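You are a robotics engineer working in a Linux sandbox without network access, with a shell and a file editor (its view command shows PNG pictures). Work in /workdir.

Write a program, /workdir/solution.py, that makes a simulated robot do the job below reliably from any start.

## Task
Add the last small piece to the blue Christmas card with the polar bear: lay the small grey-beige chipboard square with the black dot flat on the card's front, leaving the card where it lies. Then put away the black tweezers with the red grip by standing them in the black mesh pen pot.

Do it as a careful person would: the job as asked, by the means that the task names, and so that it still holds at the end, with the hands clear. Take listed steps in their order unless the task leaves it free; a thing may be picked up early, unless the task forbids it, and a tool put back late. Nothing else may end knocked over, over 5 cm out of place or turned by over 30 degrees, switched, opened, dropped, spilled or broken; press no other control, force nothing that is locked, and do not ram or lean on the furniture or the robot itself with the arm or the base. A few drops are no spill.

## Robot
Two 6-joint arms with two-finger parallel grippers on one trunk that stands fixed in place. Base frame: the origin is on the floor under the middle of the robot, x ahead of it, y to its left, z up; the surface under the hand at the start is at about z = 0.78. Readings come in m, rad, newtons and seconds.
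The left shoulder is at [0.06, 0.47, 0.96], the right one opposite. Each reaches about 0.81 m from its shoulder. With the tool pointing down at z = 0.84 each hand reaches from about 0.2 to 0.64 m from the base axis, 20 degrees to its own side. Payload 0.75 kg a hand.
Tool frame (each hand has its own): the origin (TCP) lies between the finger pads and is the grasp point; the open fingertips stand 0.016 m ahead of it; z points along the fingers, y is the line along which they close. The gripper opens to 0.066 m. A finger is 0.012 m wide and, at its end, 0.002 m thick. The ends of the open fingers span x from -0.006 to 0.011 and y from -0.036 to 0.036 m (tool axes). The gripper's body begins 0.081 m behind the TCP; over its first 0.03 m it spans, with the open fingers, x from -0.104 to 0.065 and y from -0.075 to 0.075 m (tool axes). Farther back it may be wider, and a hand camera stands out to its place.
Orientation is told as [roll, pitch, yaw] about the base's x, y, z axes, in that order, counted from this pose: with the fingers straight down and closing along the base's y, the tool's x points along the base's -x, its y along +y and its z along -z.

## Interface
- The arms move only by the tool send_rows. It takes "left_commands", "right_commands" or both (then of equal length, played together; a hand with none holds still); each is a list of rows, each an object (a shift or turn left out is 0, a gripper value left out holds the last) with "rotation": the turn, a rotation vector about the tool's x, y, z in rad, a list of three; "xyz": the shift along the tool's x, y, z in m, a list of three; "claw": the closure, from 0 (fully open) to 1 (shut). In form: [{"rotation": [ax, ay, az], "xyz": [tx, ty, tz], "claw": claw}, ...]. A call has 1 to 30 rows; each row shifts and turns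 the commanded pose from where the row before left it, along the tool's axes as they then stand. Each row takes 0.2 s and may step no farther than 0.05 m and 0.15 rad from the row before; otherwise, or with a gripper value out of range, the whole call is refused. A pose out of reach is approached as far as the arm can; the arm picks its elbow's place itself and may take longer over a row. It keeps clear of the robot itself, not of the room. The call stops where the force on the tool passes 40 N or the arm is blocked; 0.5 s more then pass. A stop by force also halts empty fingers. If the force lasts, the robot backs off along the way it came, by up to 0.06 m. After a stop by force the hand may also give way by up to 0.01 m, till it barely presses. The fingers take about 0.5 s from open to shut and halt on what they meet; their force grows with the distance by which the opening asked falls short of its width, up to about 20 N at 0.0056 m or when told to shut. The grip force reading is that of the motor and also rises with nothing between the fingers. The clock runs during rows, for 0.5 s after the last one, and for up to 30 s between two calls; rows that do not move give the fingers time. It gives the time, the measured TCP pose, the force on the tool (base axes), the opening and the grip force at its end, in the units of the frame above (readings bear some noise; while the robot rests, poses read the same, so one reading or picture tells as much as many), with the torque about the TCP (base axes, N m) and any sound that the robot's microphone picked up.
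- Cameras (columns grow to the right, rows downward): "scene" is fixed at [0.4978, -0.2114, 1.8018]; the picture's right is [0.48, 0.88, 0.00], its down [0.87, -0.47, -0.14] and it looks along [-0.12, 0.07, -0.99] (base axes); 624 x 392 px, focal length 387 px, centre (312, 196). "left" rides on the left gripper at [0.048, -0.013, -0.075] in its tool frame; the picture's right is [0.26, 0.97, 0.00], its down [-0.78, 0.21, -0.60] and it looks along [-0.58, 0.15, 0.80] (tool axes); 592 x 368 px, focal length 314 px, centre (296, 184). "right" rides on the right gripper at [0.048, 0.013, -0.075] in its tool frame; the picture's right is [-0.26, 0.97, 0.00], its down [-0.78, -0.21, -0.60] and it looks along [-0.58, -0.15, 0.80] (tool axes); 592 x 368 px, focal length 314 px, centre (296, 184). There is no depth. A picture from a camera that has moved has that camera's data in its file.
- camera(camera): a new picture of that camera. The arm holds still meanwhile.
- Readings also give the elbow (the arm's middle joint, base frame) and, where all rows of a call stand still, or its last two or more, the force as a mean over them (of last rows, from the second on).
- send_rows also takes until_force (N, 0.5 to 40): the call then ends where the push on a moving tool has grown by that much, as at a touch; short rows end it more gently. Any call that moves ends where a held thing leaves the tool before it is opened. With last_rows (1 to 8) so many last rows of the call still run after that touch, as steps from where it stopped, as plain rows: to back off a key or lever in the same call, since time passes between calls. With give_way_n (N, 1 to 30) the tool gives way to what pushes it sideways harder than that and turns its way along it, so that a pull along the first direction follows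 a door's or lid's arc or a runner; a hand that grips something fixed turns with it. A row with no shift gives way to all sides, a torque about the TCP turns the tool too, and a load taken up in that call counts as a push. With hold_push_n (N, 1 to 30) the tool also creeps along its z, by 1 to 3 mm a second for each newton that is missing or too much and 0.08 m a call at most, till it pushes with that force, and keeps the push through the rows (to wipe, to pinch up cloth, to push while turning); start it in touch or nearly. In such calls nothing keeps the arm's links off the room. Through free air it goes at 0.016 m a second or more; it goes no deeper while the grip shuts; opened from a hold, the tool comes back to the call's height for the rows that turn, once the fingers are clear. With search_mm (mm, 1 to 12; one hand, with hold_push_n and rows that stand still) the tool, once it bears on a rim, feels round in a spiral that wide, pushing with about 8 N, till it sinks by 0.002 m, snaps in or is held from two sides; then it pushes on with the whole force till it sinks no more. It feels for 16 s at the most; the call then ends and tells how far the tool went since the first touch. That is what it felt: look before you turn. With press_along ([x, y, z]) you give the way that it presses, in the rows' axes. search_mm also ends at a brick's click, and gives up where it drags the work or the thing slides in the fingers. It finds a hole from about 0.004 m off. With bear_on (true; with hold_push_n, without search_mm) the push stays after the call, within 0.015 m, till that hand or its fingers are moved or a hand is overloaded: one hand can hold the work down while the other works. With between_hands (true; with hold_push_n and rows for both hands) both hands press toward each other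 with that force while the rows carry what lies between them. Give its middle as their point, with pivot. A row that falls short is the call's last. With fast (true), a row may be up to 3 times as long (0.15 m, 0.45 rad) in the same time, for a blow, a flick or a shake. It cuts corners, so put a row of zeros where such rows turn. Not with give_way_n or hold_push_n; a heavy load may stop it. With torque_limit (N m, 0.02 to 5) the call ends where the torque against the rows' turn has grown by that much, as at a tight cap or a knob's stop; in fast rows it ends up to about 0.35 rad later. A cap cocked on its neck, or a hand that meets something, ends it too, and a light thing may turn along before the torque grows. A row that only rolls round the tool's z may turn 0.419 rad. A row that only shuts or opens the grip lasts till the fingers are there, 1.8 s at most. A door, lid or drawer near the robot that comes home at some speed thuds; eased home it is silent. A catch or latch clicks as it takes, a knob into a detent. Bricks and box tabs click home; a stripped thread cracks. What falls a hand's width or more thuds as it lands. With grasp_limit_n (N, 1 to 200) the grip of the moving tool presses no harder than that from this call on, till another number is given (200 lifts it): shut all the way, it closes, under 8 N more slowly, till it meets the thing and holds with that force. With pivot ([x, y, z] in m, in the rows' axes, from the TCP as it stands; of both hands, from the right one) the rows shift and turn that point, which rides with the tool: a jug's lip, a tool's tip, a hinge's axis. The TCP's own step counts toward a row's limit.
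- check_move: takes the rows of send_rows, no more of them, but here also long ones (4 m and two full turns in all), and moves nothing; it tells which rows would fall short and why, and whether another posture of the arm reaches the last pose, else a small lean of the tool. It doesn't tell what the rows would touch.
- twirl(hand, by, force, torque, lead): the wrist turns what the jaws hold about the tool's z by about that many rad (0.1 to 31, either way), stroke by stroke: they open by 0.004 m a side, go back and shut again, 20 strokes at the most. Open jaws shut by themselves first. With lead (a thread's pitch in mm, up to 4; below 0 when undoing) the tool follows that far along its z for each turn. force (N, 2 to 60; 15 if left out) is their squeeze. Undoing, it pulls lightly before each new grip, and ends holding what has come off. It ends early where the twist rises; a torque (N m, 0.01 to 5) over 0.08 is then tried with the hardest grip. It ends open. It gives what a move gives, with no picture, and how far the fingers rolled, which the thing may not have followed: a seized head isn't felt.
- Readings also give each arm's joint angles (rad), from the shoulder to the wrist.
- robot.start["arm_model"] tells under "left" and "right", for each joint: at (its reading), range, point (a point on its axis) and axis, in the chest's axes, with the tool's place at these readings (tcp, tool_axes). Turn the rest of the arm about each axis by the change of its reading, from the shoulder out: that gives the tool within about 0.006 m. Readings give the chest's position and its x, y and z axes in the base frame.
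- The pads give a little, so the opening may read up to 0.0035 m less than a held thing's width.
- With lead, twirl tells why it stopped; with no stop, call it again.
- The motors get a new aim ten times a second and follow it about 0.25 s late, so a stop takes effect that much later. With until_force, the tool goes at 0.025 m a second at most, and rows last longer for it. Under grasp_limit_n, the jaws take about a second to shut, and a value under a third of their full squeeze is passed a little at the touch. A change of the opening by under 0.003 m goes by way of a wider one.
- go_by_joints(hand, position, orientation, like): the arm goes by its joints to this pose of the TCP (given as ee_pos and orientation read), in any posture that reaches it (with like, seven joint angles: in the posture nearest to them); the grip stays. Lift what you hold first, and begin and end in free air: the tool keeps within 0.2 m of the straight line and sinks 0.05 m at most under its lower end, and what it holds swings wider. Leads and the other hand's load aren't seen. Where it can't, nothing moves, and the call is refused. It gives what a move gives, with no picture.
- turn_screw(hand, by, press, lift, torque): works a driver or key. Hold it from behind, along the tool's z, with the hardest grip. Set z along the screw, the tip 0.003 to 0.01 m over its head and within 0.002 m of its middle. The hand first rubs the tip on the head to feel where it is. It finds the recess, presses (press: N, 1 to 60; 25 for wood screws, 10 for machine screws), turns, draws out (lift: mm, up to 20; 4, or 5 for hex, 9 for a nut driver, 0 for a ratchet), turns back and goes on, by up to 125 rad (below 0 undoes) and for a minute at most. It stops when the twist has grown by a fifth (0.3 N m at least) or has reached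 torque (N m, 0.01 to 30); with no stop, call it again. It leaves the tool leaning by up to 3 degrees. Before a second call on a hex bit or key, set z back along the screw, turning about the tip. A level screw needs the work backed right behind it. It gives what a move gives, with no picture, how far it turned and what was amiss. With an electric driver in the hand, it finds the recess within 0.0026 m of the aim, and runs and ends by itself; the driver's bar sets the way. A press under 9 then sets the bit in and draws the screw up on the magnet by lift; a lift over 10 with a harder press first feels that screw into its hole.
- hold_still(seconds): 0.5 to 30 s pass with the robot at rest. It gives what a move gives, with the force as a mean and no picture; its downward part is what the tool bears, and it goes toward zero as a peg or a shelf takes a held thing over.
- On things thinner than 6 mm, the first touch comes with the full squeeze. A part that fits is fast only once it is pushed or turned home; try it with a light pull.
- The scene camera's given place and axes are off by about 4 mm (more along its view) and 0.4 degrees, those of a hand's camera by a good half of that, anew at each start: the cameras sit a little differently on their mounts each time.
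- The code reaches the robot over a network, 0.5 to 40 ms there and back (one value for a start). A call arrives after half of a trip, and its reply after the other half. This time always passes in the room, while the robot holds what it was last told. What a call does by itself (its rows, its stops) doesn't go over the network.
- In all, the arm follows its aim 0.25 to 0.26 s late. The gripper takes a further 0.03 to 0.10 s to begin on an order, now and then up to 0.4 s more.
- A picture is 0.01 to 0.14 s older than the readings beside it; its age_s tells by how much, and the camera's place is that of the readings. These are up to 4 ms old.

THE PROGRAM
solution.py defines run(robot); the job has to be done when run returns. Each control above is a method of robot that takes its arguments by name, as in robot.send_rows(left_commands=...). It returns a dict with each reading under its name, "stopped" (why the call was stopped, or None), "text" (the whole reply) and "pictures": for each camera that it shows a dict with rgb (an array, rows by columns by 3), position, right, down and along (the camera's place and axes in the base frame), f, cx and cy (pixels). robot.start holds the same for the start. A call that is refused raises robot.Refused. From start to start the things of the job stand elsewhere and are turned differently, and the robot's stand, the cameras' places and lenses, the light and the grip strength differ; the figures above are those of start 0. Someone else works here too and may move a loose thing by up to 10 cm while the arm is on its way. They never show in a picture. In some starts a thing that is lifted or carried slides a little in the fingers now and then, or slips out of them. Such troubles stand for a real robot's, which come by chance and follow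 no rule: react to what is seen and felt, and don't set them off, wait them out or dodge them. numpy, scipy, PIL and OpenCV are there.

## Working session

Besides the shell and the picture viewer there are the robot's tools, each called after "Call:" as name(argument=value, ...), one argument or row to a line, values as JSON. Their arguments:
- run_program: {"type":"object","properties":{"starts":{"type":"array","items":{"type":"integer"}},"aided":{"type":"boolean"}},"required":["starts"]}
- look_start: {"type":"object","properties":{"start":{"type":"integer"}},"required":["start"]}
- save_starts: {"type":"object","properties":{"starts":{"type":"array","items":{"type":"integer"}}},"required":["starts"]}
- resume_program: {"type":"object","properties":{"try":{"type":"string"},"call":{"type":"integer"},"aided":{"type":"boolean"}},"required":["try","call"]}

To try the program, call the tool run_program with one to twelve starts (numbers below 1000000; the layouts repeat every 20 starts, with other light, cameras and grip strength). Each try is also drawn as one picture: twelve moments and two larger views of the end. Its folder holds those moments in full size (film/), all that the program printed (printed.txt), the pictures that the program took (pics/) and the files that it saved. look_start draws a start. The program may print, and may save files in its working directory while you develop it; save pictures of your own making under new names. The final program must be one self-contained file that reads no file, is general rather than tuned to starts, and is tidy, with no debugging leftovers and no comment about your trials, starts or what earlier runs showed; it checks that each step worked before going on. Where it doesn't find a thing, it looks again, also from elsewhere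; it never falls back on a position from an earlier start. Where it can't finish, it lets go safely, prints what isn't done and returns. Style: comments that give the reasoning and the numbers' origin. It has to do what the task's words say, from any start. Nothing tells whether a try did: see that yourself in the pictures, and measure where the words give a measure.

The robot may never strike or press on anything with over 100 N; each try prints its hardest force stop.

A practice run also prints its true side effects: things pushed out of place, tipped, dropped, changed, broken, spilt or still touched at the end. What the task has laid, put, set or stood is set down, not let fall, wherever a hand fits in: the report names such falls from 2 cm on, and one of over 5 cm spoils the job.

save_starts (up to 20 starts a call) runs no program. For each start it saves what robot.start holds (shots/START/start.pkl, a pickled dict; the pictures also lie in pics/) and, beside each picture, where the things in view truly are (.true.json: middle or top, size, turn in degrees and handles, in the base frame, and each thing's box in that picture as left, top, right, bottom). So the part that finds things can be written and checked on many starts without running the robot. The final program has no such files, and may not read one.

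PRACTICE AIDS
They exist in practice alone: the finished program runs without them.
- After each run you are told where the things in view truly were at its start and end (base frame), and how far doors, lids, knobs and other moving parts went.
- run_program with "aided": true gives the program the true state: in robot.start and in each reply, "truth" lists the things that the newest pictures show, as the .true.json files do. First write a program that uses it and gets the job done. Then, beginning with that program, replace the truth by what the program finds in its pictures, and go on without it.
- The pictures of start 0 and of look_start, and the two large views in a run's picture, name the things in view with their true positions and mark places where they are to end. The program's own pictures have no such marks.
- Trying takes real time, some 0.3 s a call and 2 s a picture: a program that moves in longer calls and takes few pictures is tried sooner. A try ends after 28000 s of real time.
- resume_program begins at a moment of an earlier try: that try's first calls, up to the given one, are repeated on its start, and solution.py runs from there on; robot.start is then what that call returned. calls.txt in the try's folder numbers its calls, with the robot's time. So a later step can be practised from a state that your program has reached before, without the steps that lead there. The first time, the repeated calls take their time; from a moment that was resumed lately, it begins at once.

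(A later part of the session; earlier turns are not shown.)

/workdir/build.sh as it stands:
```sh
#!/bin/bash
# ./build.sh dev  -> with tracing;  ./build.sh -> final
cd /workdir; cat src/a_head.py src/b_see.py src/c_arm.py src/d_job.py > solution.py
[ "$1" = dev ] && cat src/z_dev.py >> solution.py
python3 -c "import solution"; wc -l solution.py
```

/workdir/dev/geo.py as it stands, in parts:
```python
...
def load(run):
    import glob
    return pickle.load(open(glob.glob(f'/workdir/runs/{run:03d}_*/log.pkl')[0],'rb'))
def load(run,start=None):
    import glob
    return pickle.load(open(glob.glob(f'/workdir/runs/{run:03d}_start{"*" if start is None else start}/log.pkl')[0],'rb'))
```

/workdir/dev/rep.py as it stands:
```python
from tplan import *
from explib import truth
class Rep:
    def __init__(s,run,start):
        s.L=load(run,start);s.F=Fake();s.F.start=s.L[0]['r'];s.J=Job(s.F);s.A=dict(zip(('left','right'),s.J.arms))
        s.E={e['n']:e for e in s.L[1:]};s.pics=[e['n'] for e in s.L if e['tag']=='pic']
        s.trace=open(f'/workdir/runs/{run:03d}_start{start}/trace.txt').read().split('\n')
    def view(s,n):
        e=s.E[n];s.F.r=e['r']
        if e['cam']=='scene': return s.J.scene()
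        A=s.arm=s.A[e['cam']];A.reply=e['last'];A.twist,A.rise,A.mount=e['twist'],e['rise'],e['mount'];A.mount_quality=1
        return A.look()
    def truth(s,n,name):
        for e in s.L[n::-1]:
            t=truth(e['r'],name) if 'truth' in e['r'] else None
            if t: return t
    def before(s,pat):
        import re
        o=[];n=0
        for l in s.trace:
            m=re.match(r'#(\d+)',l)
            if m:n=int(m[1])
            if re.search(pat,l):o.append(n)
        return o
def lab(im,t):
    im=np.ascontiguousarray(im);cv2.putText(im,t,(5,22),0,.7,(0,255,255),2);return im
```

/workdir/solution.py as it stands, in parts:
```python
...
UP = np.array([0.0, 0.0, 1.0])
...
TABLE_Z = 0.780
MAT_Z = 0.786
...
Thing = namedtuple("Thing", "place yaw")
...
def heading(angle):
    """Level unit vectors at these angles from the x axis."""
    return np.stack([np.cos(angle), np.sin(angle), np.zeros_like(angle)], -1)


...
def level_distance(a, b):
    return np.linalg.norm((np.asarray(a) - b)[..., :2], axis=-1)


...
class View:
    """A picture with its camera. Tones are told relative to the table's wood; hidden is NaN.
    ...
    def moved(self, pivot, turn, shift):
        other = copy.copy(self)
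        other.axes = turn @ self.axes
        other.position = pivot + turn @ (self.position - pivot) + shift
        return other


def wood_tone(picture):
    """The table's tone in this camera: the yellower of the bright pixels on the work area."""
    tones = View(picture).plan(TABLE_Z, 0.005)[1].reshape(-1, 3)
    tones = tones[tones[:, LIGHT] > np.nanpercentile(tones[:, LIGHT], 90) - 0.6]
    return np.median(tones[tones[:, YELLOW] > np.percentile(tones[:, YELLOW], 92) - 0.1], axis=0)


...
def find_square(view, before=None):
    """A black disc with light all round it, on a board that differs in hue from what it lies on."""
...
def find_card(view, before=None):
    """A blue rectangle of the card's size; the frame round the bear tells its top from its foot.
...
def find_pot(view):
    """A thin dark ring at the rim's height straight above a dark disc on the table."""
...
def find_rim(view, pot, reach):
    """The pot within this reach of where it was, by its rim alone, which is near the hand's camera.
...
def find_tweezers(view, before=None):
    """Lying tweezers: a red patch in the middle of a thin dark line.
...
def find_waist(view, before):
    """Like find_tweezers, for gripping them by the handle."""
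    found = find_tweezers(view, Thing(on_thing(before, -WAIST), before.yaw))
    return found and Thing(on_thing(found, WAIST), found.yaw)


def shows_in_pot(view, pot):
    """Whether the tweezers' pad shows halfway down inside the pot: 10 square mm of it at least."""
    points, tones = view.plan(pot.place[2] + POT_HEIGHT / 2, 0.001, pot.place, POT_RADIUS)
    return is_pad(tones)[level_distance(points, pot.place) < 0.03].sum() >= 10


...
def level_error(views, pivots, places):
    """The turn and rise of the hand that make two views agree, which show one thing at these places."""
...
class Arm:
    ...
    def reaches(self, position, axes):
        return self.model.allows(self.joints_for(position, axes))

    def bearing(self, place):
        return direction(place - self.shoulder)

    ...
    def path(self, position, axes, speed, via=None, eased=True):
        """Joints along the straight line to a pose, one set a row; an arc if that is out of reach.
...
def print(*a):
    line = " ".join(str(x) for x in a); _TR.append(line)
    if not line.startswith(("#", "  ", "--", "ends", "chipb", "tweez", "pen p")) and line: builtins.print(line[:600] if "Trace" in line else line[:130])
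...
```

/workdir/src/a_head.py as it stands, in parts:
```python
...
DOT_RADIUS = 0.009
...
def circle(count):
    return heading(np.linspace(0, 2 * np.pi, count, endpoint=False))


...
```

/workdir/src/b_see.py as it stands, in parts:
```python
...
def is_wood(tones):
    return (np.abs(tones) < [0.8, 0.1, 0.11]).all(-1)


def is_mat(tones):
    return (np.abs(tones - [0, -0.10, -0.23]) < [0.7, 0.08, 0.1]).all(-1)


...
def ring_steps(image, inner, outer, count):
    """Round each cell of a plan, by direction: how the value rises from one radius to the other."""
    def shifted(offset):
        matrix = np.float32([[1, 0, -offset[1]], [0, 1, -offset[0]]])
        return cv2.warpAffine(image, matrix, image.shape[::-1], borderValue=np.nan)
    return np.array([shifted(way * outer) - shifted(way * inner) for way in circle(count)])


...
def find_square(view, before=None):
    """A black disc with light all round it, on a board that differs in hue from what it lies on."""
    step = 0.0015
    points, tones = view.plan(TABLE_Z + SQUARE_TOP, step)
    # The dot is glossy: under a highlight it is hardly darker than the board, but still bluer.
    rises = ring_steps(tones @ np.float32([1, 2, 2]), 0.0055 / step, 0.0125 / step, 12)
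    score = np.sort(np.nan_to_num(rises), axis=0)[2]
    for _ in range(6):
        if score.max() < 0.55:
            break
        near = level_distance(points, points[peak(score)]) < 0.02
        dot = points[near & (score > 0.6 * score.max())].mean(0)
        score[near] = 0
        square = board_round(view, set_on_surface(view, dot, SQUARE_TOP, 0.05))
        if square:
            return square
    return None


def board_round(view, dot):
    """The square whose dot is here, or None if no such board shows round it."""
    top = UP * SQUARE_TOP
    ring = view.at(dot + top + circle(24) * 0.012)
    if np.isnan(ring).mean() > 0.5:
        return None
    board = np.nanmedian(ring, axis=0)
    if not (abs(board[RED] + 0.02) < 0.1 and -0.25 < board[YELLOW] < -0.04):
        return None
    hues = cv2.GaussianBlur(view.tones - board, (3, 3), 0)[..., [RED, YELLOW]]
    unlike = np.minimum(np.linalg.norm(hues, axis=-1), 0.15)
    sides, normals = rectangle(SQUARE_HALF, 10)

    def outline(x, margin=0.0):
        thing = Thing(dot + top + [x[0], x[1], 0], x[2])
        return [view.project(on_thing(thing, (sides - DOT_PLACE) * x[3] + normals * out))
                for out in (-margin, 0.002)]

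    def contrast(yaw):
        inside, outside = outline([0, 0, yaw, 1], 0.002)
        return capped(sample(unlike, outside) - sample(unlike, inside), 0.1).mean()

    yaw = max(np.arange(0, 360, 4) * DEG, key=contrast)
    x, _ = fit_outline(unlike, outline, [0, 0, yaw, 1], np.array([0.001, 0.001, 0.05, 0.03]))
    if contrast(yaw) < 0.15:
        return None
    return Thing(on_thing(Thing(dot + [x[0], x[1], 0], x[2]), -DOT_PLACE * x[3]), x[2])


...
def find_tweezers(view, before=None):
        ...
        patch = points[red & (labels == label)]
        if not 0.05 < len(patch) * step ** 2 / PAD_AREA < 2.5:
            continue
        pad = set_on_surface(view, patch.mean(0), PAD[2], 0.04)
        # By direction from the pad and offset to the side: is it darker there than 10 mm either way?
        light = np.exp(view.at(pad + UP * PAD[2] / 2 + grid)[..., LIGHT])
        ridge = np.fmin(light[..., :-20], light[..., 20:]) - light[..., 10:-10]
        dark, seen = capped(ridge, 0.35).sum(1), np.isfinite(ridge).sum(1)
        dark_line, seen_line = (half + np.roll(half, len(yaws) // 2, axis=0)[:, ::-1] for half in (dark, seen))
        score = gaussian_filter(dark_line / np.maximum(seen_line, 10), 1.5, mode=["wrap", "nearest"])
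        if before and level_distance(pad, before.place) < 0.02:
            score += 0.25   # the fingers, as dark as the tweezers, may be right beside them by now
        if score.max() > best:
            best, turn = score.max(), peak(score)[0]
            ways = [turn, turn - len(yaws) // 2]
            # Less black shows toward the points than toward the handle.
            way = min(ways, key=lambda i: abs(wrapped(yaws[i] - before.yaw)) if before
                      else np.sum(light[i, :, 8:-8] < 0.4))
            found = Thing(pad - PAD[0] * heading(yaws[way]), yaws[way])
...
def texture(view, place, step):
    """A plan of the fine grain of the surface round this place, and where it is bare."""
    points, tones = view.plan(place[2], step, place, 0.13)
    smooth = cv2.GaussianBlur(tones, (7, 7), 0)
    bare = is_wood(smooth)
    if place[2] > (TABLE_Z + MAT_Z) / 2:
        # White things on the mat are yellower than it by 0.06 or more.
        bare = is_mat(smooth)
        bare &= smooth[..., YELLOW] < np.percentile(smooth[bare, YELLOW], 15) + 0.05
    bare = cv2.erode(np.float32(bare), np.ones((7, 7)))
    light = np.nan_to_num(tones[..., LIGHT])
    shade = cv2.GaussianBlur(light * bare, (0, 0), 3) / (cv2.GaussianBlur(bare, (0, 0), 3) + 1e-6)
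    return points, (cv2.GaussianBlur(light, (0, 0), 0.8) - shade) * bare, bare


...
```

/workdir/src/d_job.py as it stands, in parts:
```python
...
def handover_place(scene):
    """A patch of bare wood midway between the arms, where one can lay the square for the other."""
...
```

```bash
cd /workdir && cat src/d_job.py
```

```text
# ---------------------------------------------------------------- choosing poses

# How a thing is taken: with what opening and squeeze, and the widths that tell that it is held.
# The views are where the hand looks from, from the grasp pose in tool axes: far enough apart to
# level it by.
Grasp = namedtuple("Grasp", "name finder opening forces widths views")
# 7 mm to spare on each side of the board, and a squeeze light enough not to buckle it.
SQUARE = Grasp("the square", find_square, 0.05, [10], (0.029, 0.04),
               np.array([[0.03, 0, -0.10], [0, 0, -0.055]]))
# The tweezers lie among other things: the fingers open only 5 mm wider a side than the handle,
# and the hand keeps farther back while they are still wide open.
TWEEZERS = Grasp("the tweezers", find_tweezers, 0.025, [4, 16], (0.004, 0.02),
                 np.array([[0.04, 0, -0.13], [0.025, 0, -0.075]]))

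CARRY_HEIGHT = 0.018                    # of the square: over the card's bow, yet hardly a fall
HALFWAY = UP * 0.032                    # from the tweezers' stand to where the fingertips are over the rim
OVER_POT = UP * (POT_HEIGHT + 0.015)    # and to where the points clear the rim by 25 mm
SIDE_TURNS = np.arange(0, 360, 90) * DEG
ALL_TURNS = np.arange(0, 360, 15) * DEG


def touching(place, axes, opening=0.0):
    """The TCP's position when the fingertips stand on a level surface, either side of this place."""
    corners = np.array([TIP_NEAR, TIP_FAR]) @ axes.T
    # An upright finger stands on its whole end, a leaning one on its lower corner.
    weights = np.exp(-corners[:, 2] / 0.003)
    # The finger's outer side stands out 2 mm beyond its inner face, and is as much wider.
    lowest = corners[:, 2].min() - abs(axes[2, 1]) * opening / 2 - 0.002 * np.abs(axes[2, :2]).sum()
    return place - np.r_[weights @ corners[:, :2] / weights.sum(), lowest]


def backed_off(position, axes):
    """The place back along the fingers from which the hand is clear of everything on the table."""
    return position + axes[:, 2] * max(0.0, SAFE_Z - position[2]) / axes[2, 2]


def hand_points(position, axes, opening):
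    """Points on the fingers' edges and on the front of the gripper's body, whose size is given."""
    body = np.mgrid[-0.104:0.065:8j, -0.075:0.075:7j, -0.081:-0.081:1j].reshape(3, -1).T
    back = np.linspace(0, 0.1, 21)[:, None]
    # The fingers' far side, which the camera cannot see, is taken to flare like the near one.
    edges = np.vstack([TIP_NEAR + back * EDGE_NEAR, TIP_FAR + back * [EDGE_FAR[0], *EDGE_NEAR[1:]]])
    return position + np.vstack([body] + [on_finger(edges, side, opening) for side in (-1, 1)]) @ axes.T


def clearance(points, pot):
    """The gap between the pot's wall and the nearest of these points."""
    if pot is None:
        return np.inf
    gaps = [abs(level_distance(points, pot.place) - POT_RADIUS), points[:, 2] - pot.place[2] - POT_HEIGHT]
    return np.hypot(*np.maximum(gaps, 0)).min()


def strain(arm, position, axes, offsets, pot=None):
    """The cost of a pose: it grows as the elbow straightens and the wrist rolls.

    It is infinite if the pose, or one at these offsets from it, is out of reach or near the pot.
    The last 2 cm of reach (the elbow under 0.72) cost much, since the readings err by half of that.
    """
    for offset in np.vstack([heading(arm.bearing(position)) * 0.004, offsets]):
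        if (not arm.reaches(position + offset, axes)
                or clearance(hand_points(position + offset, axes, FULL_OPENING), pot) < 0.01):
            return np.inf
    joints = arm.joints_for(position, axes)
    stretch = np.maximum([0.9, 0.72] - joints[ELBOW], 0) @ [0.6, 2.0]
    return stretch + 0.15 * abs(joints[3]) + 0.1 * joints[5] ** 2


def easiest_yaw(arm, thing, pitch, turns, pot):
    """The cost and the hand's yaw for holding the square here, out of these turns from its sides."""
    def cost(turn):
        axes = hand_axes(thing.yaw + turn, pitch)
        position = touching(thing.place, axes)
        # A stretched arm cannot carry the square on a level.
        stretched = arm.joints_for(position, axes)[ELBOW] < STRETCHED + 0.06
        askew = abs(wrapped(turn, 90 * DEG))
        return askew + 0.6 * stretched + strain(arm, position, axes, axes @ SQUARE.views[0], pot)
    return min((cost(turn), thing.yaw + turn) for turn in turns)


def plan_square(arms, square, goal, pot):
    """The arm, yaw and pitch for taking the square so that it can be laid at the goal; or None.

    The hand may lean to reach farther, by the same angle at both ends so that the square stays flat.
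    """
    best, plan = np.inf, None
    for pitch, arm in product(np.array([0, 10, 20, 28, 35]) * DEG, arms):
        cost, yaw = easiest_yaw(arm, square, pitch, SIDE_TURNS, pot)
        if pitch + cost < best:
            cost += pitch + easiest_yaw(arm, goal, pitch, ALL_TURNS, pot)[0]
            if cost < best:
                best, plan = cost, (arm, yaw, pitch)
    return plan


def goal_on(card):
    return Thing(on_thing(card, LAY_PLACE + UP * CARD_TOP), card.yaw)


def handover_place(scene):
    """A patch of bare wood midway between the arms, where one can lay the square for the other."""
    points, tones = scene.plan(TABLE_Z, 0.004, (0.38, 0.0), 0.14)
    room = cv2.distanceTransform(np.pad(np.uint8(is_wood(tones)), 1), cv2.DIST_L2, 3)[1:-1, 1:-1] * 0.004
    if room.max() < 0.04:
        raise Setback("no arm reaches both the square and the card")
    return Thing(points[peak((room >= 0.04) - np.abs(points[..., 1]))], 0.0)


def plan_tweezers(arms, ways, pot):
    """The arm, the way and the hand's axes for taking the tweezers; the ways are given best first.

    The more the fingers lean along the tweezers, the less the hand has to swing to stand them
    up; at 45 degrees its camera is only 15 mm over the table. To reach far and to keep off what
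    lies beyond, the hand also rolls and yaws outward. The roll is small, or the outer finger
    would pass over the 9 mm high handle; the yaw just turns the tweezers as the grip shuts.
    """
    options = []
    angles = np.array(list(product([42, 34, 26], range(-16, 17, 4), range(-44, 45, 4)))) * DEG
    for arm, (rank, way), (pitch, roll, skew) in product(arms, enumerate(ways), angles):
        outward = np.sin(arm.bearing(way.place) - way.yaw)
        cost = 10 * (skew - 5 * DEG * outward) ** 2 + 15 * (roll - 10 * DEG * outward) ** 2 - 2 * pitch
        cost += rank + 5 * level_distance(pot.place, arm.shoulder)
        options.append((cost, arm, way, (way.yaw + skew, pitch, roll)))
    best, plan = np.inf, None
    for cost, arm, way, turns in sorted(options, key=lambda option: option[0]):
        if cost >= best:
            break
        axes = hand_axes(*turns)
        cost += strain(arm, touching(way.place, axes), axes, TWEEZERS.views @ axes.T, pot)
        if cost < best:
            best, plan = cost, (arm, way, axes)
    if plan is None:
        raise Setback("no hand can get at the tweezers")
    return plan


def vantage(axes):
    """From the tweezers' stand to just beyond the pot, where the fingers hide little of it."""
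    return OVER_POT + 0.05 * heading(hand_yaw(axes))


def plan_standing(arm, ends, pot):
    """The hand's axes, and its offset from the pot's foot, for standing the tweezers in the pot.

    Their two ends are given in tool axes. They lean away from the hand, toward the side of the rim
    that they will rest on. The flaring fingers go as deep as they fit with 4 mm to spare, about
    3 cm, which brings the points to 1 cm from the pot's floor.
    """
    tail, points = ends
    along = (points - tail) / np.linalg.norm(points - tail)
    axes = Rotation.align_vectors(hand_axes(0.0, 22 * DEG).T[[2, 1]], [along, [0, 1, 0]], [1000, 1])[0]
    axes = axes.as_matrix()
    # The tweezers' back, which faces the rim, is 4 mm from their middle line.
    back = np.linspace(tail, points, 25) @ axes.T - [0.004, 0, 0]
    parts = pot.place + np.vstack([hand_points(0, axes, 0.021), back])
    spots = np.mgrid[-0.02:0.021:0.001, 0:1, 0.005:0.022:0.002].reshape(3, -1).T + UP * POT_FLOOR
    inside = max(spots - axes @ points,
                 key=lambda offset: min(clearance(parts + offset, pot), 0.004) - 0.05 * offset[2])

    # The hand passes within 7 cm round the pot; 1 cm more allows for an error in the pot's place.
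    farthest = OVER_POT + 0.01 * UP + 0.08 * heading(arm.bearing(pot.place))

    def cost(turn):
        # The hand rather stays on the side of the pot that it comes from.
        detour = abs(wrapped(hand_yaw(turn @ axes) - direction(arm.pose[0] - pot.place)))
        return 0.3 * detour + strain(arm, pot.place + turn @ inside, turn @ axes, farthest)

    turn = min(rotation(ALL_TURNS[:, None] * UP), key=cost)
    if cost(turn) == np.inf:
        raise Setback("the pot is out of reach")
    return turn @ axes, turn @ inside


# ---------------------------------------------------------------- the job

class Job:
    def __init__(self, robot):
        self.robot = robot
        self.arms = [Arm(robot, "left"), Arm(robot, "right")]
        self.wood = wood_tone(robot.start["pictures"]["scene"])
        self.pot = None
        self.taken_from = {}    # for an arm that has gripped something: its read pose there

    # ---- finding

    def scene(self):
        return View(self.robot.camera(camera="scene")["pictures"]["scene"], self.wood)

    def find(self, finder, name, scene):
        """Find a thing in the fixed camera's picture, or else look round with each hand."""
        thing = finder(scene) or finder(self.scene())
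        for arm in self.arms:
            for inward in (20 * DEG, 55 * DEG):
                if thing is None:
                    yaw = -inward * np.sign(arm.shoulder[1])
                    arm.move(arm.shoulder + heading(yaw) * 0.36 + UP * 0.05, hand_axes(yaw), within=0.02)
                    thing = finder(arm.look())
            self.park(arm)
        if thing is None:
            raise Setback(f"no camera shows {name}")
        return thing

    # ---- handling

    def park(self, arm):
        """Draw the hand back along its fingers and rest it where it hides none of the work."""
        position, axes = arm.pose
        rest = arm.shoulder + [0.19, 0.05 * np.sign(arm.shoulder[1]), 0.14]
        if position[2] < SAFE_Z - 0.01:
            arm.move(backed_off(position, axes), axes, within=0.02)
        arm.forget_level()
        if np.linalg.norm(position - rest) > 0.03:
            arm.move(rest, hand_axes(0.0), within=0.02)

    def take(self, arm, grasp, thing, axes_for):
        """Close in on a thing by the hand's camera, stand the fingers beside it, and grip it."""
        def look_from(offset, **options):
            arm.move(touching(thing.place, axes, opening) + offset, axes, **options)
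            return arm.look()

        def found_again(view, within):
            seen = grasp.finder(view, thing)
            if seen is None or level_distance(seen.place, thing.place) > within:
                raise Setback(f"the hand does not see {grasp.name} at the same place as before")
            return seen

        axes, opening = axes_for(thing), grasp.opening
        far, near = grasp.views @ axes.T
        arm.move(backed_off(touching(thing.place, axes) + far, axes), axes, within=0.02)
        first = look_from(far)
        thing = found_again(first, 0.05)
        second = look_from(near)
        second = arm.level(first, second, (thing.place, found_again(second, 0.02).place))
        thing = found_again(second, 0.05)
        axes = axes_for(thing)
        # Set askew, a fingertip (2 cm long at the thing's top) needs more room.
        opening += 0.02 * abs(np.tan(wrapped(hand_yaw(axes) - thing.yaw, 90 * DEG)))
        arm.set_opening(opening)
        for _ in range(3):
            for _ in range(3):
                thing = found_again(look_from(UP * 0.012, speed=0.08, within=0.002), 0.022)
                if level_distance(arm.pose[0], touching(thing.place, axes)) < 0.002:
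                    break
            # The touch tells the hand's height better than the pictures did, and so the thing's place.
            arm.rise -= arm.touch_down(touching(thing.place, axes, opening), axes, 0.003)
            with suppress(Setback):
                thing = found_again(arm.look(), 0.022)
            if level_distance(arm.pose[0], touching(thing.place, axes)) < 0.0035:
                break
        self.taken_from[arm] = arm.read_pose
        for force in grasp.forces:
            arm.grip(force)
        self.check_held(arm, grasp)
        return Thing(thing.place, hand_yaw(axes))

    @staticmethod
    def check_held(arm, grasp):
        if not grasp.widths[0] < arm.opening < grasp.widths[1]:
            raise Setback(f"the fingers are {arm.opening * 1000:.0f} mm apart and do not hold {grasp.name}")

    def carry(self, arm, position, axes, speed=0.12):
        """Take what the hand holds straight to a pose, or over the pot if that is in the way."""
        start, start_axes = arm.pose
        turn = rotation_vector(axes @ start_axes.T)
        way = [(start + (position - start) * share, rotation(turn * share) @ start_axes)
               for share in np.linspace(0, 1, 25)]
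        if min(clearance(hand_points(*pose, arm.opening), self.pot) for pose in way) < 0.01:
            for point, point_axes in (way[0], way[-1]):
                arm.move(backed_off(point, point_axes), point_axes, speed, within=0.02)
        arm.move(position, axes, speed)

    def set_down(self, arm, position, axes):
        """Feel for the surface, ease off so that the opening fingers drag nothing, and let go."""
        arm.move(position + UP * 0.007, axes, speed=0.05)
        arm.touch_down(position, axes, 0.0025)
        arm.shift(UP * 0.001, speed=0.02)
        arm.set_opening(arm.opening + 0.009)
        del self.taken_from[arm]
        arm.shift(UP * 0.015, speed=0.05)

    def clear_hands(self):
        """Put back whatever a hand still holds, and park both arms with open fingers."""
        for arm in self.arms:
            if arm in self.taken_from and arm.grip(*SQUARE.forces) > TWEEZERS.widths[0]:
                position, axes = self.taken_from[arm]
                arm.forget_level()
                if self.pot and level_distance(arm.pose[0], self.pot.place) < POT_RADIUS:
                    arm.move(np.r_[arm.pose[0][:2], SAFE_Z + 0.05], arm.pose[1], within=0.02)
                if arm.pose[0][2] > position[2] + 2 * CARRY_HEIGHT:
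                    arm.move(backed_off(position, axes), axes, within=0.02)
                self.carry(arm, position + UP * CARRY_HEIGHT, axes)
                self.set_down(arm, position, axes)
            self.taken_from.pop(arm, None)
            if arm.opening < 0.016:
                # Nearly shut fingers may have a thing hooked between them: straight up frees it.
                arm.set_opening(0.02)
                arm.shift(UP * 0.003, speed=0.03)
                arm.set_opening(0.032)
                arm.shift(UP * 0.025, speed=0.03)
            self.park(arm)
            if arm.opening < 0.06:
                arm.set_opening(FULL_OPENING)

    # ---- the two steps

    def place_square(self):
        scene = self.scene()
        square = self.find(find_square, SQUARE.name, scene)
        card = self.find(find_card, "the card", scene)
        self.pot = find_pot(scene)
        plan = plan_square(self.arms, square, goal_on(card), self.pot)
        goal = goal_on(card) if plan else handover_place(scene)
        arm, yaw, pitch = plan or plan_square(self.arms, square, goal, self.pot) or (None,) * 3
        if arm is None:
            raise Setback("the square is out of reach")
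        self.take(arm, SQUARE, square, lambda seen: hand_axes(yaw + wrapped(seen.yaw - yaw, 90 * DEG), pitch))
        arm.shift(UP * (CARRY_HEIGHT + CARD_TOP), speed=0.05)
        for _ in range(4):
            self.check_held(arm, SQUARE)
            axes = hand_axes(easiest_yaw(arm, goal, pitch, ALL_TURNS, self.pot)[1], pitch)
            self.carry(arm, touching(goal.place, axes) + UP * CARRY_HEIGHT, axes)
            if plan is None:
                self.set_down(arm, touching(goal.place, axes), axes)
                raise Setback("the square has to change hands")
            seen = find_card(arm.look(), card)
            if seen is None:
                raise Setback("the card is no longer under the hand")
            card, before, goal = seen, goal, goal_on(seen)
            if level_distance(goal.place, before.place) < 0.015:
                break
        else:
            raise Setback("the card shows at another place each time")
        self.check_held(arm, SQUARE)
        self.set_down(arm, touching(goal.place, axes), axes)
        arm.set_opening(FULL_OPENING)
        arm.move(touching(goal.place, axes) + axes @ SQUARE.views[0], axes)
        view = arm.look()
        square, card = find_square(view), find_card(view, card)
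        if not (square and card and level_distance(square.place, goal_on(card).place) < 0.015):
            raise Setback("the square does not lie at its place on the card")

    def draw_out(self, arm, yaw):
        """Lift the tweezers, which lay at this yaw, out from between the things on either side.

        Swinging the hand upright about its wrist takes them back along their own line and tips
        them up. The wrist rises by the 9 cm that their points would sink in that swing.
        """
        arm.shift(UP * CARRY_HEIGHT, speed=0.08, within=0.02)
        self.check_held(arm, TWEEZERS)
        position, axes = arm.pose
        swing = rotation(heading(yaw + np.pi / 2) * 42 * DEG)
        swung = arm.wrist + swing @ (position - arm.wrist) + UP * 0.09 - heading(arm.bearing(arm.wrist)) * 0.003
        # The gripper's body stands out 0.13 m from the TCP, and must not swing low by the pot.
        if level_distance([position, swung], self.pot.place).min() > 0.18 and arm.reaches(swung, swing @ axes):
            arm.move(swung, swing @ axes, speed=0.12, within=0.02)
        else:
            arm.move(backed_off(position, axes), axes, speed=0.12, within=0.02)
        arm.forget_level()

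    def enter_pot(self, arm, ends):
        """Sight the pot from beside it, dip the tweezers in halfway, and sight it again from there.

        Gives the plan for standing them in it where it is now.
        """
        for from_high in (False, True) * 3:
            axes, inside = plan_standing(arm, ends, self.pot)
            if from_high:
                # From here the picture takes in the 10 cm by which the pot may have been moved.
                yaw = arm.bearing(self.pot.place)
                arm.move(self.pot.place + 0.27 * UP - 0.04 * heading(yaw), hand_axes(yaw), within=0.015)
            else:
                # The hand has its full height before the tweezers come within 3 cm of the pot.
                above = self.pot.place + inside + OVER_POT
                via = above + 0.07 * heading(direction(arm.pose[0] - above))
                arm.move(self.pot.place + inside + vantage(axes), axes, within=0.015, via=via)
            seen = find_rim(arm.look(), self.pot, 0.12)
            if seen is None:
                continue
            if level_distance(seen.place, self.pot.place) > 0.02:
                axes, inside = plan_standing(arm, ends, seen)
            self.pot = seen
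            self.check_held(arm, TWEEZERS)
            # They go in 8 mm farther from the rim than they will stand, so that there is room all round.
            entry = self.pot.place + inside + 0.008 * heading(hand_yaw(axes))
            arm.move(entry + HALFWAY, axes, speed=0.12, within=0.01, via=entry + OVER_POT)
            seen = find_rim(arm.look(), self.pot, 0.03)
            if seen:
                self.pot = seen
                return axes, inside
            arm.move(entry + OVER_POT, axes, within=0.015)
        raise Setback("the hand does not see the pot")

    def leave_in_pot(self, arm, axes, inside):
        """Lower the tweezers onto the pot's floor, let go of them, and see that they stay there."""
        del self.taken_from[arm]
        low = self.pot.place + inside
        arm.move(low, axes, speed=0.07, within=0.012)
        arm.set_opening(arm.opening + 0.007)
        arm.move(low + OVER_POT, axes, speed=0.06, within=0.02)
        arm.set_opening(FULL_OPENING)
        arm.move(low + vantage(axes), axes, within=0.02)
        view = arm.look()
        if not shows_in_pot(view, find_rim(view, self.pot, 0.03) or self.pot):
            raise Setback("the hand does not see the tweezers in the pot")

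    def stow_tweezers(self):
        scene = self.scene()
        self.pot = self.find(find_pot, "the pot", scene)
        if shows_in_pot(scene, self.pot):
            return
        square, card = find_square(scene), find_card(scene)
        if square and card and level_distance(square.place, goal_on(card).place) > 0.025:
            self.place_square()
            raise Setback("the square had left its place and is laid anew")
        tweezers = self.find(find_tweezers, TWEEZERS.name, scene)
        turned = Thing(on_thing(tweezers, [2 * PAD[0], 0, 0]), tweezers.yaw + np.pi)
        waist = Thing(on_thing(tweezers, WAIST), tweezers.yaw)
        arm, way, _ = plan_tweezers(self.arms, [tweezers, turned, waist], self.pot)
        grasp = TWEEZERS._replace(finder=find_waist) if way is waist else TWEEZERS
        held = self.take(arm, grasp, way, lambda seen: plan_tweezers([arm], [seen], self.pot)[2])
        position, axes = arm.pose
        ends = (on_thing(held, ENDS) - position) @ axes
        self.draw_out(arm, way.yaw)
        self.leave_in_pot(arm, *self.enter_pot(arm, ends))

    def attempt(self, step):
        """Try a step until it works, each time from a new look at the table. Tells whether it did."""
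        for _ in range(ATTEMPTS):
            try:
                step()
                return True
            except (Setback, self.robot.Refused) as why:
                print("Setback:", why)
            self.tidy_up()
        return False

    def tidy_up(self):
        for _ in range(ATTEMPTS):
            with suppress(Setback, self.robot.Refused):
                return self.clear_hands()


ATTEMPTS = 8


def run(robot):
    job = Job(robot)
    job.tidy_up()
    if not job.attempt(job.place_square):
        print("Not done: the square is not on the card, and the tweezers are not put away.")
        return
    job.tidy_up()
    if not job.attempt(job.stow_tweezers):
        print("Not done: the tweezers are not seen in the pot. The square is on the card.")
    job.tidy_up()
```

```bash
cd /workdir && cat src/z_dev.py; cat dev/tr.sh; ls runs
```

```text
# ================================================================ DEV ONLY
import pickle, time as _time, traceback
np.set_printoptions(suppress=True, linewidth=200, precision=4)
LOG = []
import builtins
_TR = []
def print(*a):
    line = " ".join(str(x) for x in a); _TR.append(line)
    if not line.startswith(("#", "  ", "--", "ends", "chipb", "tweez", "pen p")) and line: builtins.print(line[:600] if "Trace" in line else line[:130])
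def _truth(r):
    o = []
    for t in r.get("truth", []):
        if t["name"] in ("chipboard square", "tweezers", "pen pot", "card front"):
            k = (tuple(t["centre"]), t.get("yaw"), t.get("tilt"), t.get("now"))
            if _truth.last.get(t["name"]) != k:
                o.append(f"{t['name'][:8]}{list(k[0])} y{k[1]} t{k[2]}" + (f" now{k[3]}" if k[3] else ""))
            _truth.last[t["name"]] = k
    return " ".join(o)
_truth.last = {}
class _Spy:
    def __init__(s, robot):
        s.r = robot; s.start = robot.start; s.Refused = robot.Refused; s.n = 0
        LOG.append(dict(tag="start", r=robot.start)); s.last = robot.start
    def __getattr__(s, name):
        def call(**kw):
            r = getattr(s.r, name)(**kw); s.n += 1
            if name != "camera": s.last = r
            LOG.append(dict(tag="pic" if name == "camera" else name, r=r, kw=kw, cam=kw.get("camera"), last=s.last, n=s.n))
            return r
        return call
def _wrap(name):
    f = getattr(Arm, name)
    def g(self, *a, **k):
        n0 = self.robot.n; res = "!"
        try:
            res = f(self, *a, **k); return res
        finally:
            p, R = self.pose; o = ""
            if name in ("move", "touch_down"):
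                o = f"to {np.round(a[0], 4)} err {((p - a[0]) * 1e3).round(1)} deg {(rotation_vector(R @ a[1].T) / DEG).round(1)} F {self.reply[self.side + '_ft_force']}"
            if name == "level": o = f"twist {(rotation_vector(self.twist) / DEG).round(1)} rise {self.rise * 1e3:.1f}"
            if name == "look":
                LOG[-1].update(twist=self.twist, rise=self.rise, mount=self.mount)
            print(f"#{self.robot.n}({self.robot.n - n0}) t{self.reply['time_s']} {self.side[0]} {name} {o} w{self.opening * 1e3:.1f}/{self.reply[self.side + '_grasp_force']}",
                  "!" if isinstance(res, str) else "", _truth(LOG[-1]["r"]))
    setattr(Arm, name, g)
for _n in ("move", "touch_down", "grip", "level", "look", "set_opening"): _wrap(_n)
def _wrapf(name):
    f = globals()[name]
    def g(*a, **k):
        r = f(*a, **k)
        print("   ", name, None if r is None else f"{(r.place * 1e3).round(1)} y{r.yaw / DEG:.1f}" if isinstance(r, Thing) else r)
        return r
    globals()[name] = g
for _n in ("find_square", "find_card", "find_pot", "find_rim", "find_tweezers", "shows_in_pot"): _wrapf(_n)
SQUARE = SQUARE._replace(finder=find_square); TWEEZERS = TWEEZERS._replace(finder=find_tweezers)
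def trace(arm, tag):
    print("--", tag); arm.look()
_run = run
def run(robot):
    print(_truth(robot.start))
    spy = _Spy(robot)
    try: _run(spy); spy.camera(camera="scene"); print("# end", _truth(LOG[-1]["r"]))
    except Exception: print("Trace", traceback.format_exc()[-550:])
    finally: pickle.dump(LOG, open("log.pkl", "wb")); open("trace.txt", "w").write("\n".join(_TR) + "\n")
#!/bin/bash
# tr.sh run start from to : condensed trace between call numbers
awk -v a=${3:-0} -v b=${4:-9999} '/^#[0-9]/{n=substr($1,2)+0} n>=a&&n<=b' /workdir/runs/$(printf %03d $1)_start$2/trace.txt | sed -E 's/ deg \[[^]]*\]//; s/ F \[[^]]*\]//; s/ t[0-9.]+ ([lr]) / \1 /; s/ +/ /g; s/\[ /[/g; s/ yNone tNone//; s/set_opening/open/; s/move to/mv/; s/0\.([0-9]{3})[0-9]?/.\1/g' | cut -c1-150
002_start1
003_start1
003_start2
003_start23
003_start7
004_start4
005_start0
005_start1
005_start2
005_start3
005_start5
005_start7
006_start0
006_start2
006_start3
006_start7
007_start10
007_start2
007_start3
007_start4
007_start5
008_start3
009_start0
009_start3
009_start5
009_start7
010_start0
010_start1
010_start3
010_start4
010_start5
011_start0
011_start1
011_start16
011_start3
011_start5
011_start8
012_start0
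012_start1
012_start16
012_start22
012_start27
012_start30
013_start26
013_start29
013_start31
013_start32
013_start33
013_start34
013_start35
013_start37
014_start46
014_start49
014_start51
014_start52
014_start53
014_start54
014_start58
014_start59
015_start51
015_start60
015_start61
015_start62
015_start63
015_start64
015_start65
015_start67
015_start68
015_start70
016_start60
016_start64
016_start65
016_start68
016_start70
016_start79
017_start51
018_start80
018_start81
018_start82
018_start83
018_start84
018_start85
018_start86
018_start87
018_start89
018_start90
```

```bash
cd /workdir && cat src/z_awk.py; grep -n "Setback\|--" runs/018_start87/trace.txt | head -20; dev/tr.sh 18 87 | tail -70 | head -60
```

```text
def _run(robot):
    job = Job(robot); job.tidy_up()
    scene = job.scene(); job.pot = pot = find_pot(scene); tw = find_tweezers(scene)
    t = [x for x in robot.start["truth"] if x["name"] == "pen pot"][0]["centre"]
    key = {(0.4, -0.276): 0, (0.355, -0.306): 1, (0.365, -0.376): 2, (0.321, -0.287): 3, (0.422, -0.325): 4, (0.441, -0.239): 5, (0.442, -0.39): 6,
           (0.324, -0.271): 7, (0.449, -0.304): 8, (0.339, -0.24): 9, (0.428, -0.351): 10}[tuple(t[:2])]
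    P = lambda b, d, y: Thing(pot.place + heading(b * DEG) * d, y * DEG)
    goal = {7: Thing(np.array([.687, -.075, .786]), 72 * DEG), 10: Thing(np.array([.70, -.092, .786]), 76 * DEG),
            1: P(0, .06, 90), 2: P(20, .08, 150), 3: P(10, .07, 70), 9: P(-20, .11, 160), 0: P(-60, .065, 30), 4: P(170, .07, 60),
            5: Thing(np.array([.56, -.30, .786]), 40 * DEG), 6: Thing(np.array([.50, -.27, .786]), 10 * DEG), 8: P(-80, .08, 0)}[key]
    way = Thing(on_thing(tw, WAIST), tw.yaw); goal = Thing(on_thing(goal, WAIST), goal.yaw)
    arm = job.arms[1]
    job.take(arm, TWEEZERS._replace(finder=find_waist), way, lambda seen: plan_tweezers([arm], [seen], pot)[2])
    p, ax = arm.pose; h = p[2] - .786
    arm.shift(UP * .02)
    new = rotation(UP * (goal.yaw - hand_yaw(ax))) @ ax
    q = touching(goal.place, new); q[2] = goal.place[2] + h
    if goal.place[0] < .6:
        arm.move(backed_off(p, ax), ax); arm.forget_level(); arm.move(backed_off(q, new), new)
    else:
        while not arm.reaches(q + UP * .02, new) or not arm.reaches(q - UP * .006, new): q[1] -= .002
    arm.move(q + UP * .02, new)
    try: job.set_down(arm, q, new)
    except Setback: arm.set_opening(.025); job.taken_from.clear()
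    job.tidy_up()
    print("Laid", [(x["centre"], x["yaw"], x["tilt"]) for x in robot.camera(camera="scene")["truth"] if x["name"] == "tweezers"], robot.n)
    job.attempt(job.stow_tweezers)
    job.tidy_up()
97:Setback: the square had left its place and is laid anew
153:Setback: the fingers are 0 mm apart and do not hold the tweezers
168:Setback: no hand can get at the tweezers
174:Setback: no hand can get at the tweezers
180:Setback: no hand can get at the tweezers
186:Setback: no hand can get at the tweezers
192:Setback: no hand can get at the tweezers
198:Setback: no hand can get at the tweezers
#115(1) r mv [.688 -.107 .821] err [-1. -1. -0.7] w31.3/0.0 
#116(1) r look w31.3/0.0 
 find_tweezers [698.2 -79.5 786. ] y82.0
#119(3) r mv [.687 -.111 .821] err [0.4 0.1 -1.6] w31.3/0.1 
#120(1) r look w31.3/0.1 
 find_tweezers [698.2 -81.5 786. ] y82.0
#122(2) r touch_down to [.687 -.113 .809] err [2.7 0.1 4.2] w31.3/0.1 
#123(1) r look w31.3/0.1 
 find_tweezers [693.7 -88.2 786. ] y82.0
#126(3) r mv [.683 -.119 .821] err [0.4 0.4 0.2] w31.3/0.1 tweezers[.692, -.071, 0.79] y-93.0 t0
#127(1) r look w31.3/0.1 
 find_tweezers [693. -91.8 786. ] y84.0
#130(3) r mv [.683 -.123 .821] err [-0.5 0.4 -1.2] w31.3/0.0 
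#131(1) r look w31.3/0.0 
 find_tweezers [692.5 -92.4 786. ] y82.0
#135(4) r touch_down to [.682 -.123 .809] err [0.8 1.9 -4.2] w31.3/0.0 
#136(1) r look w31.3/0.0 
 find_tweezers [698.6 -71.8 786. ] y72.0
#137(1) r open w0.0/14.9 tweezers[.692, -.072, 0.79] y-83.0 t0
#138(1) r open w0.0/15.2 
#138(2) r grip w0.0/15.2 
#139(1) r open w0.0/15.4 
#139(1) r grip w0.0/15.4 
Setback: the fingers are 0 mm apart and do not hold the tweezers
#140(1) r open w0.0/15.0 
#140(1) r grip w0.0/15.0 
#141(1) r open w19.9/0.0 tweezers[.692, -.075, 0.79] y-67.0 t0
#142(1) r mv [.682 -.121 .812] err [0.9 0.3 0.2] w19.9/0.1 
#143(1) r open w31.9/0.1 
#145(2) r mv [.682 -.120 .837] err [-0.1 1.1 1.5] w31.9/0.0 
#146(1) r mv [.619 -.185 0.93 ] err [-0.8 1. -0.2] w31.9/0.1 
#147(1) r mv [0.25 -.520 1.1 ] err [-2.4 -3.5 -0.9] w31.9/0.1 
#148(1) r open w65.9/0.1 
 find_pot [328. -272. 780.] y0.0
 shows_in_pot False
 find_square [441. -45.7 780. ] y235.4
 find_card [418. -56. 780.] y248.0
 find_tweezers [700.6 -87.1 786. ] y108.0
Setback: no hand can get at the tweezers
 find_pot [328. -272. 780.] y0.0
 shows_in_pot False
 find_square [441.1 -45.6 780. ] y235.3
 find_card [418. -56. 780.] y248.0
 find_tweezers [700.6 -87.1 786. ] y108.0
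Setback: no hand can get at the tweezers
 find_pot [328. -272. 780.] y0.0
 shows_in_pot False
 find_square [440.9 -45.7 780. ] y235.0
 find_card [418. -56. 780.] y248.0
 find_tweezers [700.6 -87.1 786. ] y108.0
Setback: no hand can get at the tweezers
 find_pot [328. -272. 780.] y0.0
 shows_in_pot False
 find_square [441.1 -45.7 780. ] y235.2
 find_card [418. -56. 780.] y248.0
 find_tweezers [700.6 -86.9 786. ] y108.0
Setback: no hand can get at the tweezers
 find_pot [328. -272. 780.] y0.0
 shows_in_pot False
 find_square [441.2 -45.6 780. ] y234.9
```

```bash
cd /workdir/dev && cat tnear.py | head -40; cat tlev2.py | head -40
```

```text
from tplan import *
F=Fake();F.start=pickle.load(open(f'/workdir/shots/0/start.pkl','rb'));J=Job(F)
pot=Thing(np.array([.4,-.3,.78]),0)
for d in (.046,.052,.06,.075):
  for b in (-30,10,50,170):
    o=[];t=time.time()
    for yaw in range(0,180,30):
        c=pot.place+heading(b*DEG)*d;y=(b+yaw)*DEG
        tw=Thing(c,y)
        if level_distance(on_thing(tw,np.linspace(*ENDS,30)),pot.place).min()<.042: o.append('  x');continue
        turned = Thing(on_thing(tw, [2 * PAD[0], 0, 0]), tw.yaw + np.pi)
        try: a,w,ax=plan_tweezers(J.arms,[tw,turned,ws:=Thing(on_thing(tw,WAIST),tw.yaw)],pot);o.append(("w" if w is ws else a.side[0])+'%d'%ypr(ax)[1])
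        except Setback: o.append('  -')
    print(d,b,*o,'%.0fs'%(time.time()-t))
from rep import *
import glob,re,tplan
src=open('/workdir/src/b_see.py').read()
src=src[src.index('def level_error'):].replace('''    if np.mean(squares < 0.0003 ** 2) < 0.4:''','''    INFO[:]=[x,np.sqrt(squares[:,0]),matches,corrected(x)]
    if 0:''')
INFO=[];exec(src)
def cases(runs):
  for d in sorted(glob.glob('/workdir/runs/*')):
    run,start=int(d.split('/')[-1][:3]),d.split('start')[-1]
    if run not in runs: continue
    R=Rep(run,int(start))
    for n in R.before('r level'):
        m=R.pics[R.pics.index(n)-1];a,b=R.view(m),R.view(n)
        if b.hand[0][0]<.55: continue
        ta=find_tweezers(a);tb=find_tweezers(b,ta)
        if ta and tb: yield run,start,n,a,b,ta,tb
if __name__=='__main__':
  seen={}
  for run,start,n,a,b,ta,tb in cases(eval(sys.argv[1])):
    seen[run,start]=seen.get((run,start),0)+1
    if seen[run,start]>2 and start not in('60','68'): continue
    level_error((a,b),(a.hand[0],b.hand[0]),(ta.place,tb.place));x,e,m,_=INFO
    print(run,start,n,'N',len(e),'share %.2f'%np.mean(e<.0003),'good',np.sum(e<.0003),(x[:3]/DEG).round(1),round(x[3]*1e3,1),(x[4:7]/DEG).round(2),(x[7:]*1e3).round(1))
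```

```bash
cd /workdir && python3 - <<'EOF'
import sys
sys.path.insert(0,'/workdir/dev'); from sub import sub
sub('d_job.py',[("cost += rank + 5 *","cost += rank ** 2 + 5 *")])
EOF
./build.sh; python3 -m pyflakes solution.py 2>&1 | head; awk 'length>110{print FILENAME": "FNR": "length}' solution.py
cat > dev/tfuzz.py <<'EOF'
import sys,pickle,copy,warnings,traceback
sys.path.insert(0,'/workdir')
warnings.simplefilter('error')
from solution import *
st=pickle.load(open('/workdir/shots/0/start.pkl','rb'))
rng=np.random.default_rng(0)
for cam in ('scene','right','left'):
  pic=st['pictures'][cam]; wood=wood_tone(pic)
  for name,rgb in dict(same=pic['rgb'],black=pic['rgb']*0,white=pic['rgb']*0+255,noise=rng.integers(0,255,pic['rgb'].shape),flip=pic['rgb'][::-1].copy(),nan=None).items():
    v=View(dict(pic,rgb=pic['rgb'] if rgb is None else rgb),wood)
    if rgb is None: v.tones[:]=np.nan
    T=Thing(np.array([.4,-.3,.78]),0.); M=Thing(np.array([.4,-.3,.786]),0.)
    v2=v.moved(v.position,np.eye(3),np.array([.02,0,-.04]))
    for fn,f in dict(sq=lambda:find_square(v),card=lambda:find_card(v),cardb=lambda:find_card(v,T),pot=lambda:find_pot(v),rim=lambda:find_rim(v,T,.03),tw=lambda:find_tweezers(v),twb=lambda:find_waist(v,T),inpot=lambda:shows_in_pot(v,T),
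        lev=lambda:level_error((v,v2),(v.position,v2.position),(T.place,T.place)),levm=lambda:level_error((View(pic,wood),v2),(v.position,v2.position),(np.array([.65,-.1,.786]),)*2),hand=lambda:handover_place(v)).items():
        try: f()
        except Setback: pass
        except BaseException as e: print(cam,name,fn,repr(e)[:100],traceback.extract_tb(e.__traceback__)[2:][0].lineno if len(traceback.extract_tb(e.__traceback__))>2 else '', [fr.name for fr in traceback.extract_tb(e.__traceback__) if 'solution' in fr.filename])
EOF
time python3 dev/tfuzz.py
```

```text
1281 solution.py
python3.13: No module named pyflakes
solution.py: 395: 111
solution.py: 1178: 112
solution.py: 1180: 111
scene black levm IndexError('index -1 is out of bounds for axis 0 with size 0') 499 ['level_error', 'match_texture', 'texture']
scene nan levm IndexError('index -1 is out of bounds for axis 0 with size 0') 499 ['level_error', 'match_texture', 'texture']
right black levm IndexError('index -1 is out of bounds for axis 0 with size 0') 499 ['level_error', 'match_texture', 'texture']
right nan levm IndexError('index -1 is out of bounds for axis 0 with size 0') 499 ['level_error', 'match_texture', 'texture']
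left black levm IndexError('index -1 is out of bounds for axis 0 with size 0') 499 ['level_error', 'match_texture', 'texture']
left nan levm IndexError('index -1 is out of bounds for axis 0 with size 0') 499 ['level_error', 'match_texture', 'texture']Exception ignored in: <_io.FileIO name='/workdir/shots/0/start.pkl' mode='rb' closefd=True>
Traceback (most recent call last):
  File "/workdir/dev/tfuzz.py", line 5, in <module>
    st=pickle.load(open('/workdir/shots/0/start.pkl','rb'))
ResourceWarning: unclosed file <_io.BufferedReader name='/workdir/shots/0/start.pkl'>

real	0m59.193s
user	0m57.950s
sys	0m4.026s
```

```bash
cd /workdir && python3 - <<'EOF'
import sys
sys.path.insert(0,'/workdir/dev'); from sub import sub
sub('b_see.py',[("""    bare = is_wood(smooth)
    if place[2] > (TABLE_Z + MAT_Z) / 2:
        # White things on the mat are yellower than it by 0.06 or more.
        bare = is_mat(smooth)
""","""    on_mat = place[2] > (TABLE_Z + MAT_Z) / 2
    bare = is_mat(smooth) if on_mat else is_wood(smooth)
    if on_mat and bare.any():
        # White things on the mat are yellower than it by 0.06 or more.
"""),
("""        dark_line, seen_line = (half + np.roll(half, len(yaws) // 2, axis=0)[:, ::-1] for half in (dark, seen))
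        score = gaussian_filter(dark_line / np.maximum(seen_line, 10), 1.5, mode=["wrap", "nearest"])
""","""        dark, seen = (half + np.roll(half, len(yaws) // 2, axis=0)[:, ::-1] for half in (dark, seen))
        score = gaussian_filter(dark / np.maximum(seen, 10), 1.5, mode=["wrap", "nearest"])
""")])
sub('d_job.py',[("""        swung = arm.wrist + swing @ (position - arm.wrist) + UP * 0.09 - heading(arm.bearing(arm.wrist)) * 0.003
        # The gripper's body stands out 0.13 m from the TCP, and must not swing low by the pot.
        if level_distance([position, swung], self.pot.place).min() > 0.18 and arm.reaches(swung, swing @ axes):
""","""        wrist = arm.wrist + UP * 0.09 - heading(arm.bearing(arm.wrist)) * 0.003
        swung = wrist + swing @ (position - arm.wrist)
        # The gripper's body stands out 0.13 m from the TCP, and must not swing low by the pot.
        has_room = level_distance([position, swung], self.pot.place).min() > 0.18
        if has_room and arm.reaches(swung, swing @ axes):
""")])
EOF
./build.sh; python3 - <<'EOF'
import ast,re,collections
s=open('/workdir/solution.py').read(); t=ast.parse(s)
names=set()
for n in ast.walk(t):
    if isinstance(n,(ast.FunctionDef,ast.ClassDef)): names.add(n.name)
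    if isinstance(n,ast.Name) and isinstance(n.ctx,ast.Store): names.add(n.id)
    if isinstance(n,ast.alias): names.add(n.asname or n.name)
    if isinstance(n,ast.arg): names.add(n.arg)
code=re.sub(r'#.*|""".*?"""','',s)
print([n for n in names if len(re.findall(r'\b'+n+r'\b',code))<2])
for f in ast.walk(t):
    if isinstance(f,ast.FunctionDef):
        st={n.id for n in ast.walk(f) if isinstance(n,ast.Name) and isinstance(n.ctx,ast.Store)}|{a.arg for a in f.args.args}
        ld={n.id for n in ast.walk(f) if isinstance(n,ast.Name) and isinstance(n.ctx,ast.Load)}
        if st-ld-{'_','self'}: print(f.name,st-ld-{'_','self'})
EOF
./build.sh dev
```

```text
1283 solution.py
['run', 'DOT_RADIUS']
find_square {'before'}
1350 solution.py
```

```bash
cd /workdir && python3 - <<'EOF'
import sys
sys.path.insert(0,'/workdir/dev'); from sub import sub
sub('b_see.py',[('''    """A black disc with light all round it, on a board that differs in hue from what it lies on."""
''','''    """A black disc with light all round it, on a board that differs in hue from what it lies on.

    Nothing else looks like that, so where it was before plays no part.
    """
'''),
("""    rises = ring_steps(tones @ np.float32([1, 2, 2]), 0.0055 / step, 0.0125 / step, 12)
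""","""    inner, outer = DOT_RADIUS - 0.0035, DOT_RADIUS + 0.0035
    rises = ring_steps(tones @ np.float32([1, 2, 2]), inner / step, outer / step, 12)
"""),
("circle(24) * 0.012)","circle(24) * (DOT_RADIUS + 0.003))")])
EOF
./build.sh dev; cp -r src src_bak5
```

```text
1354 solution.py
```

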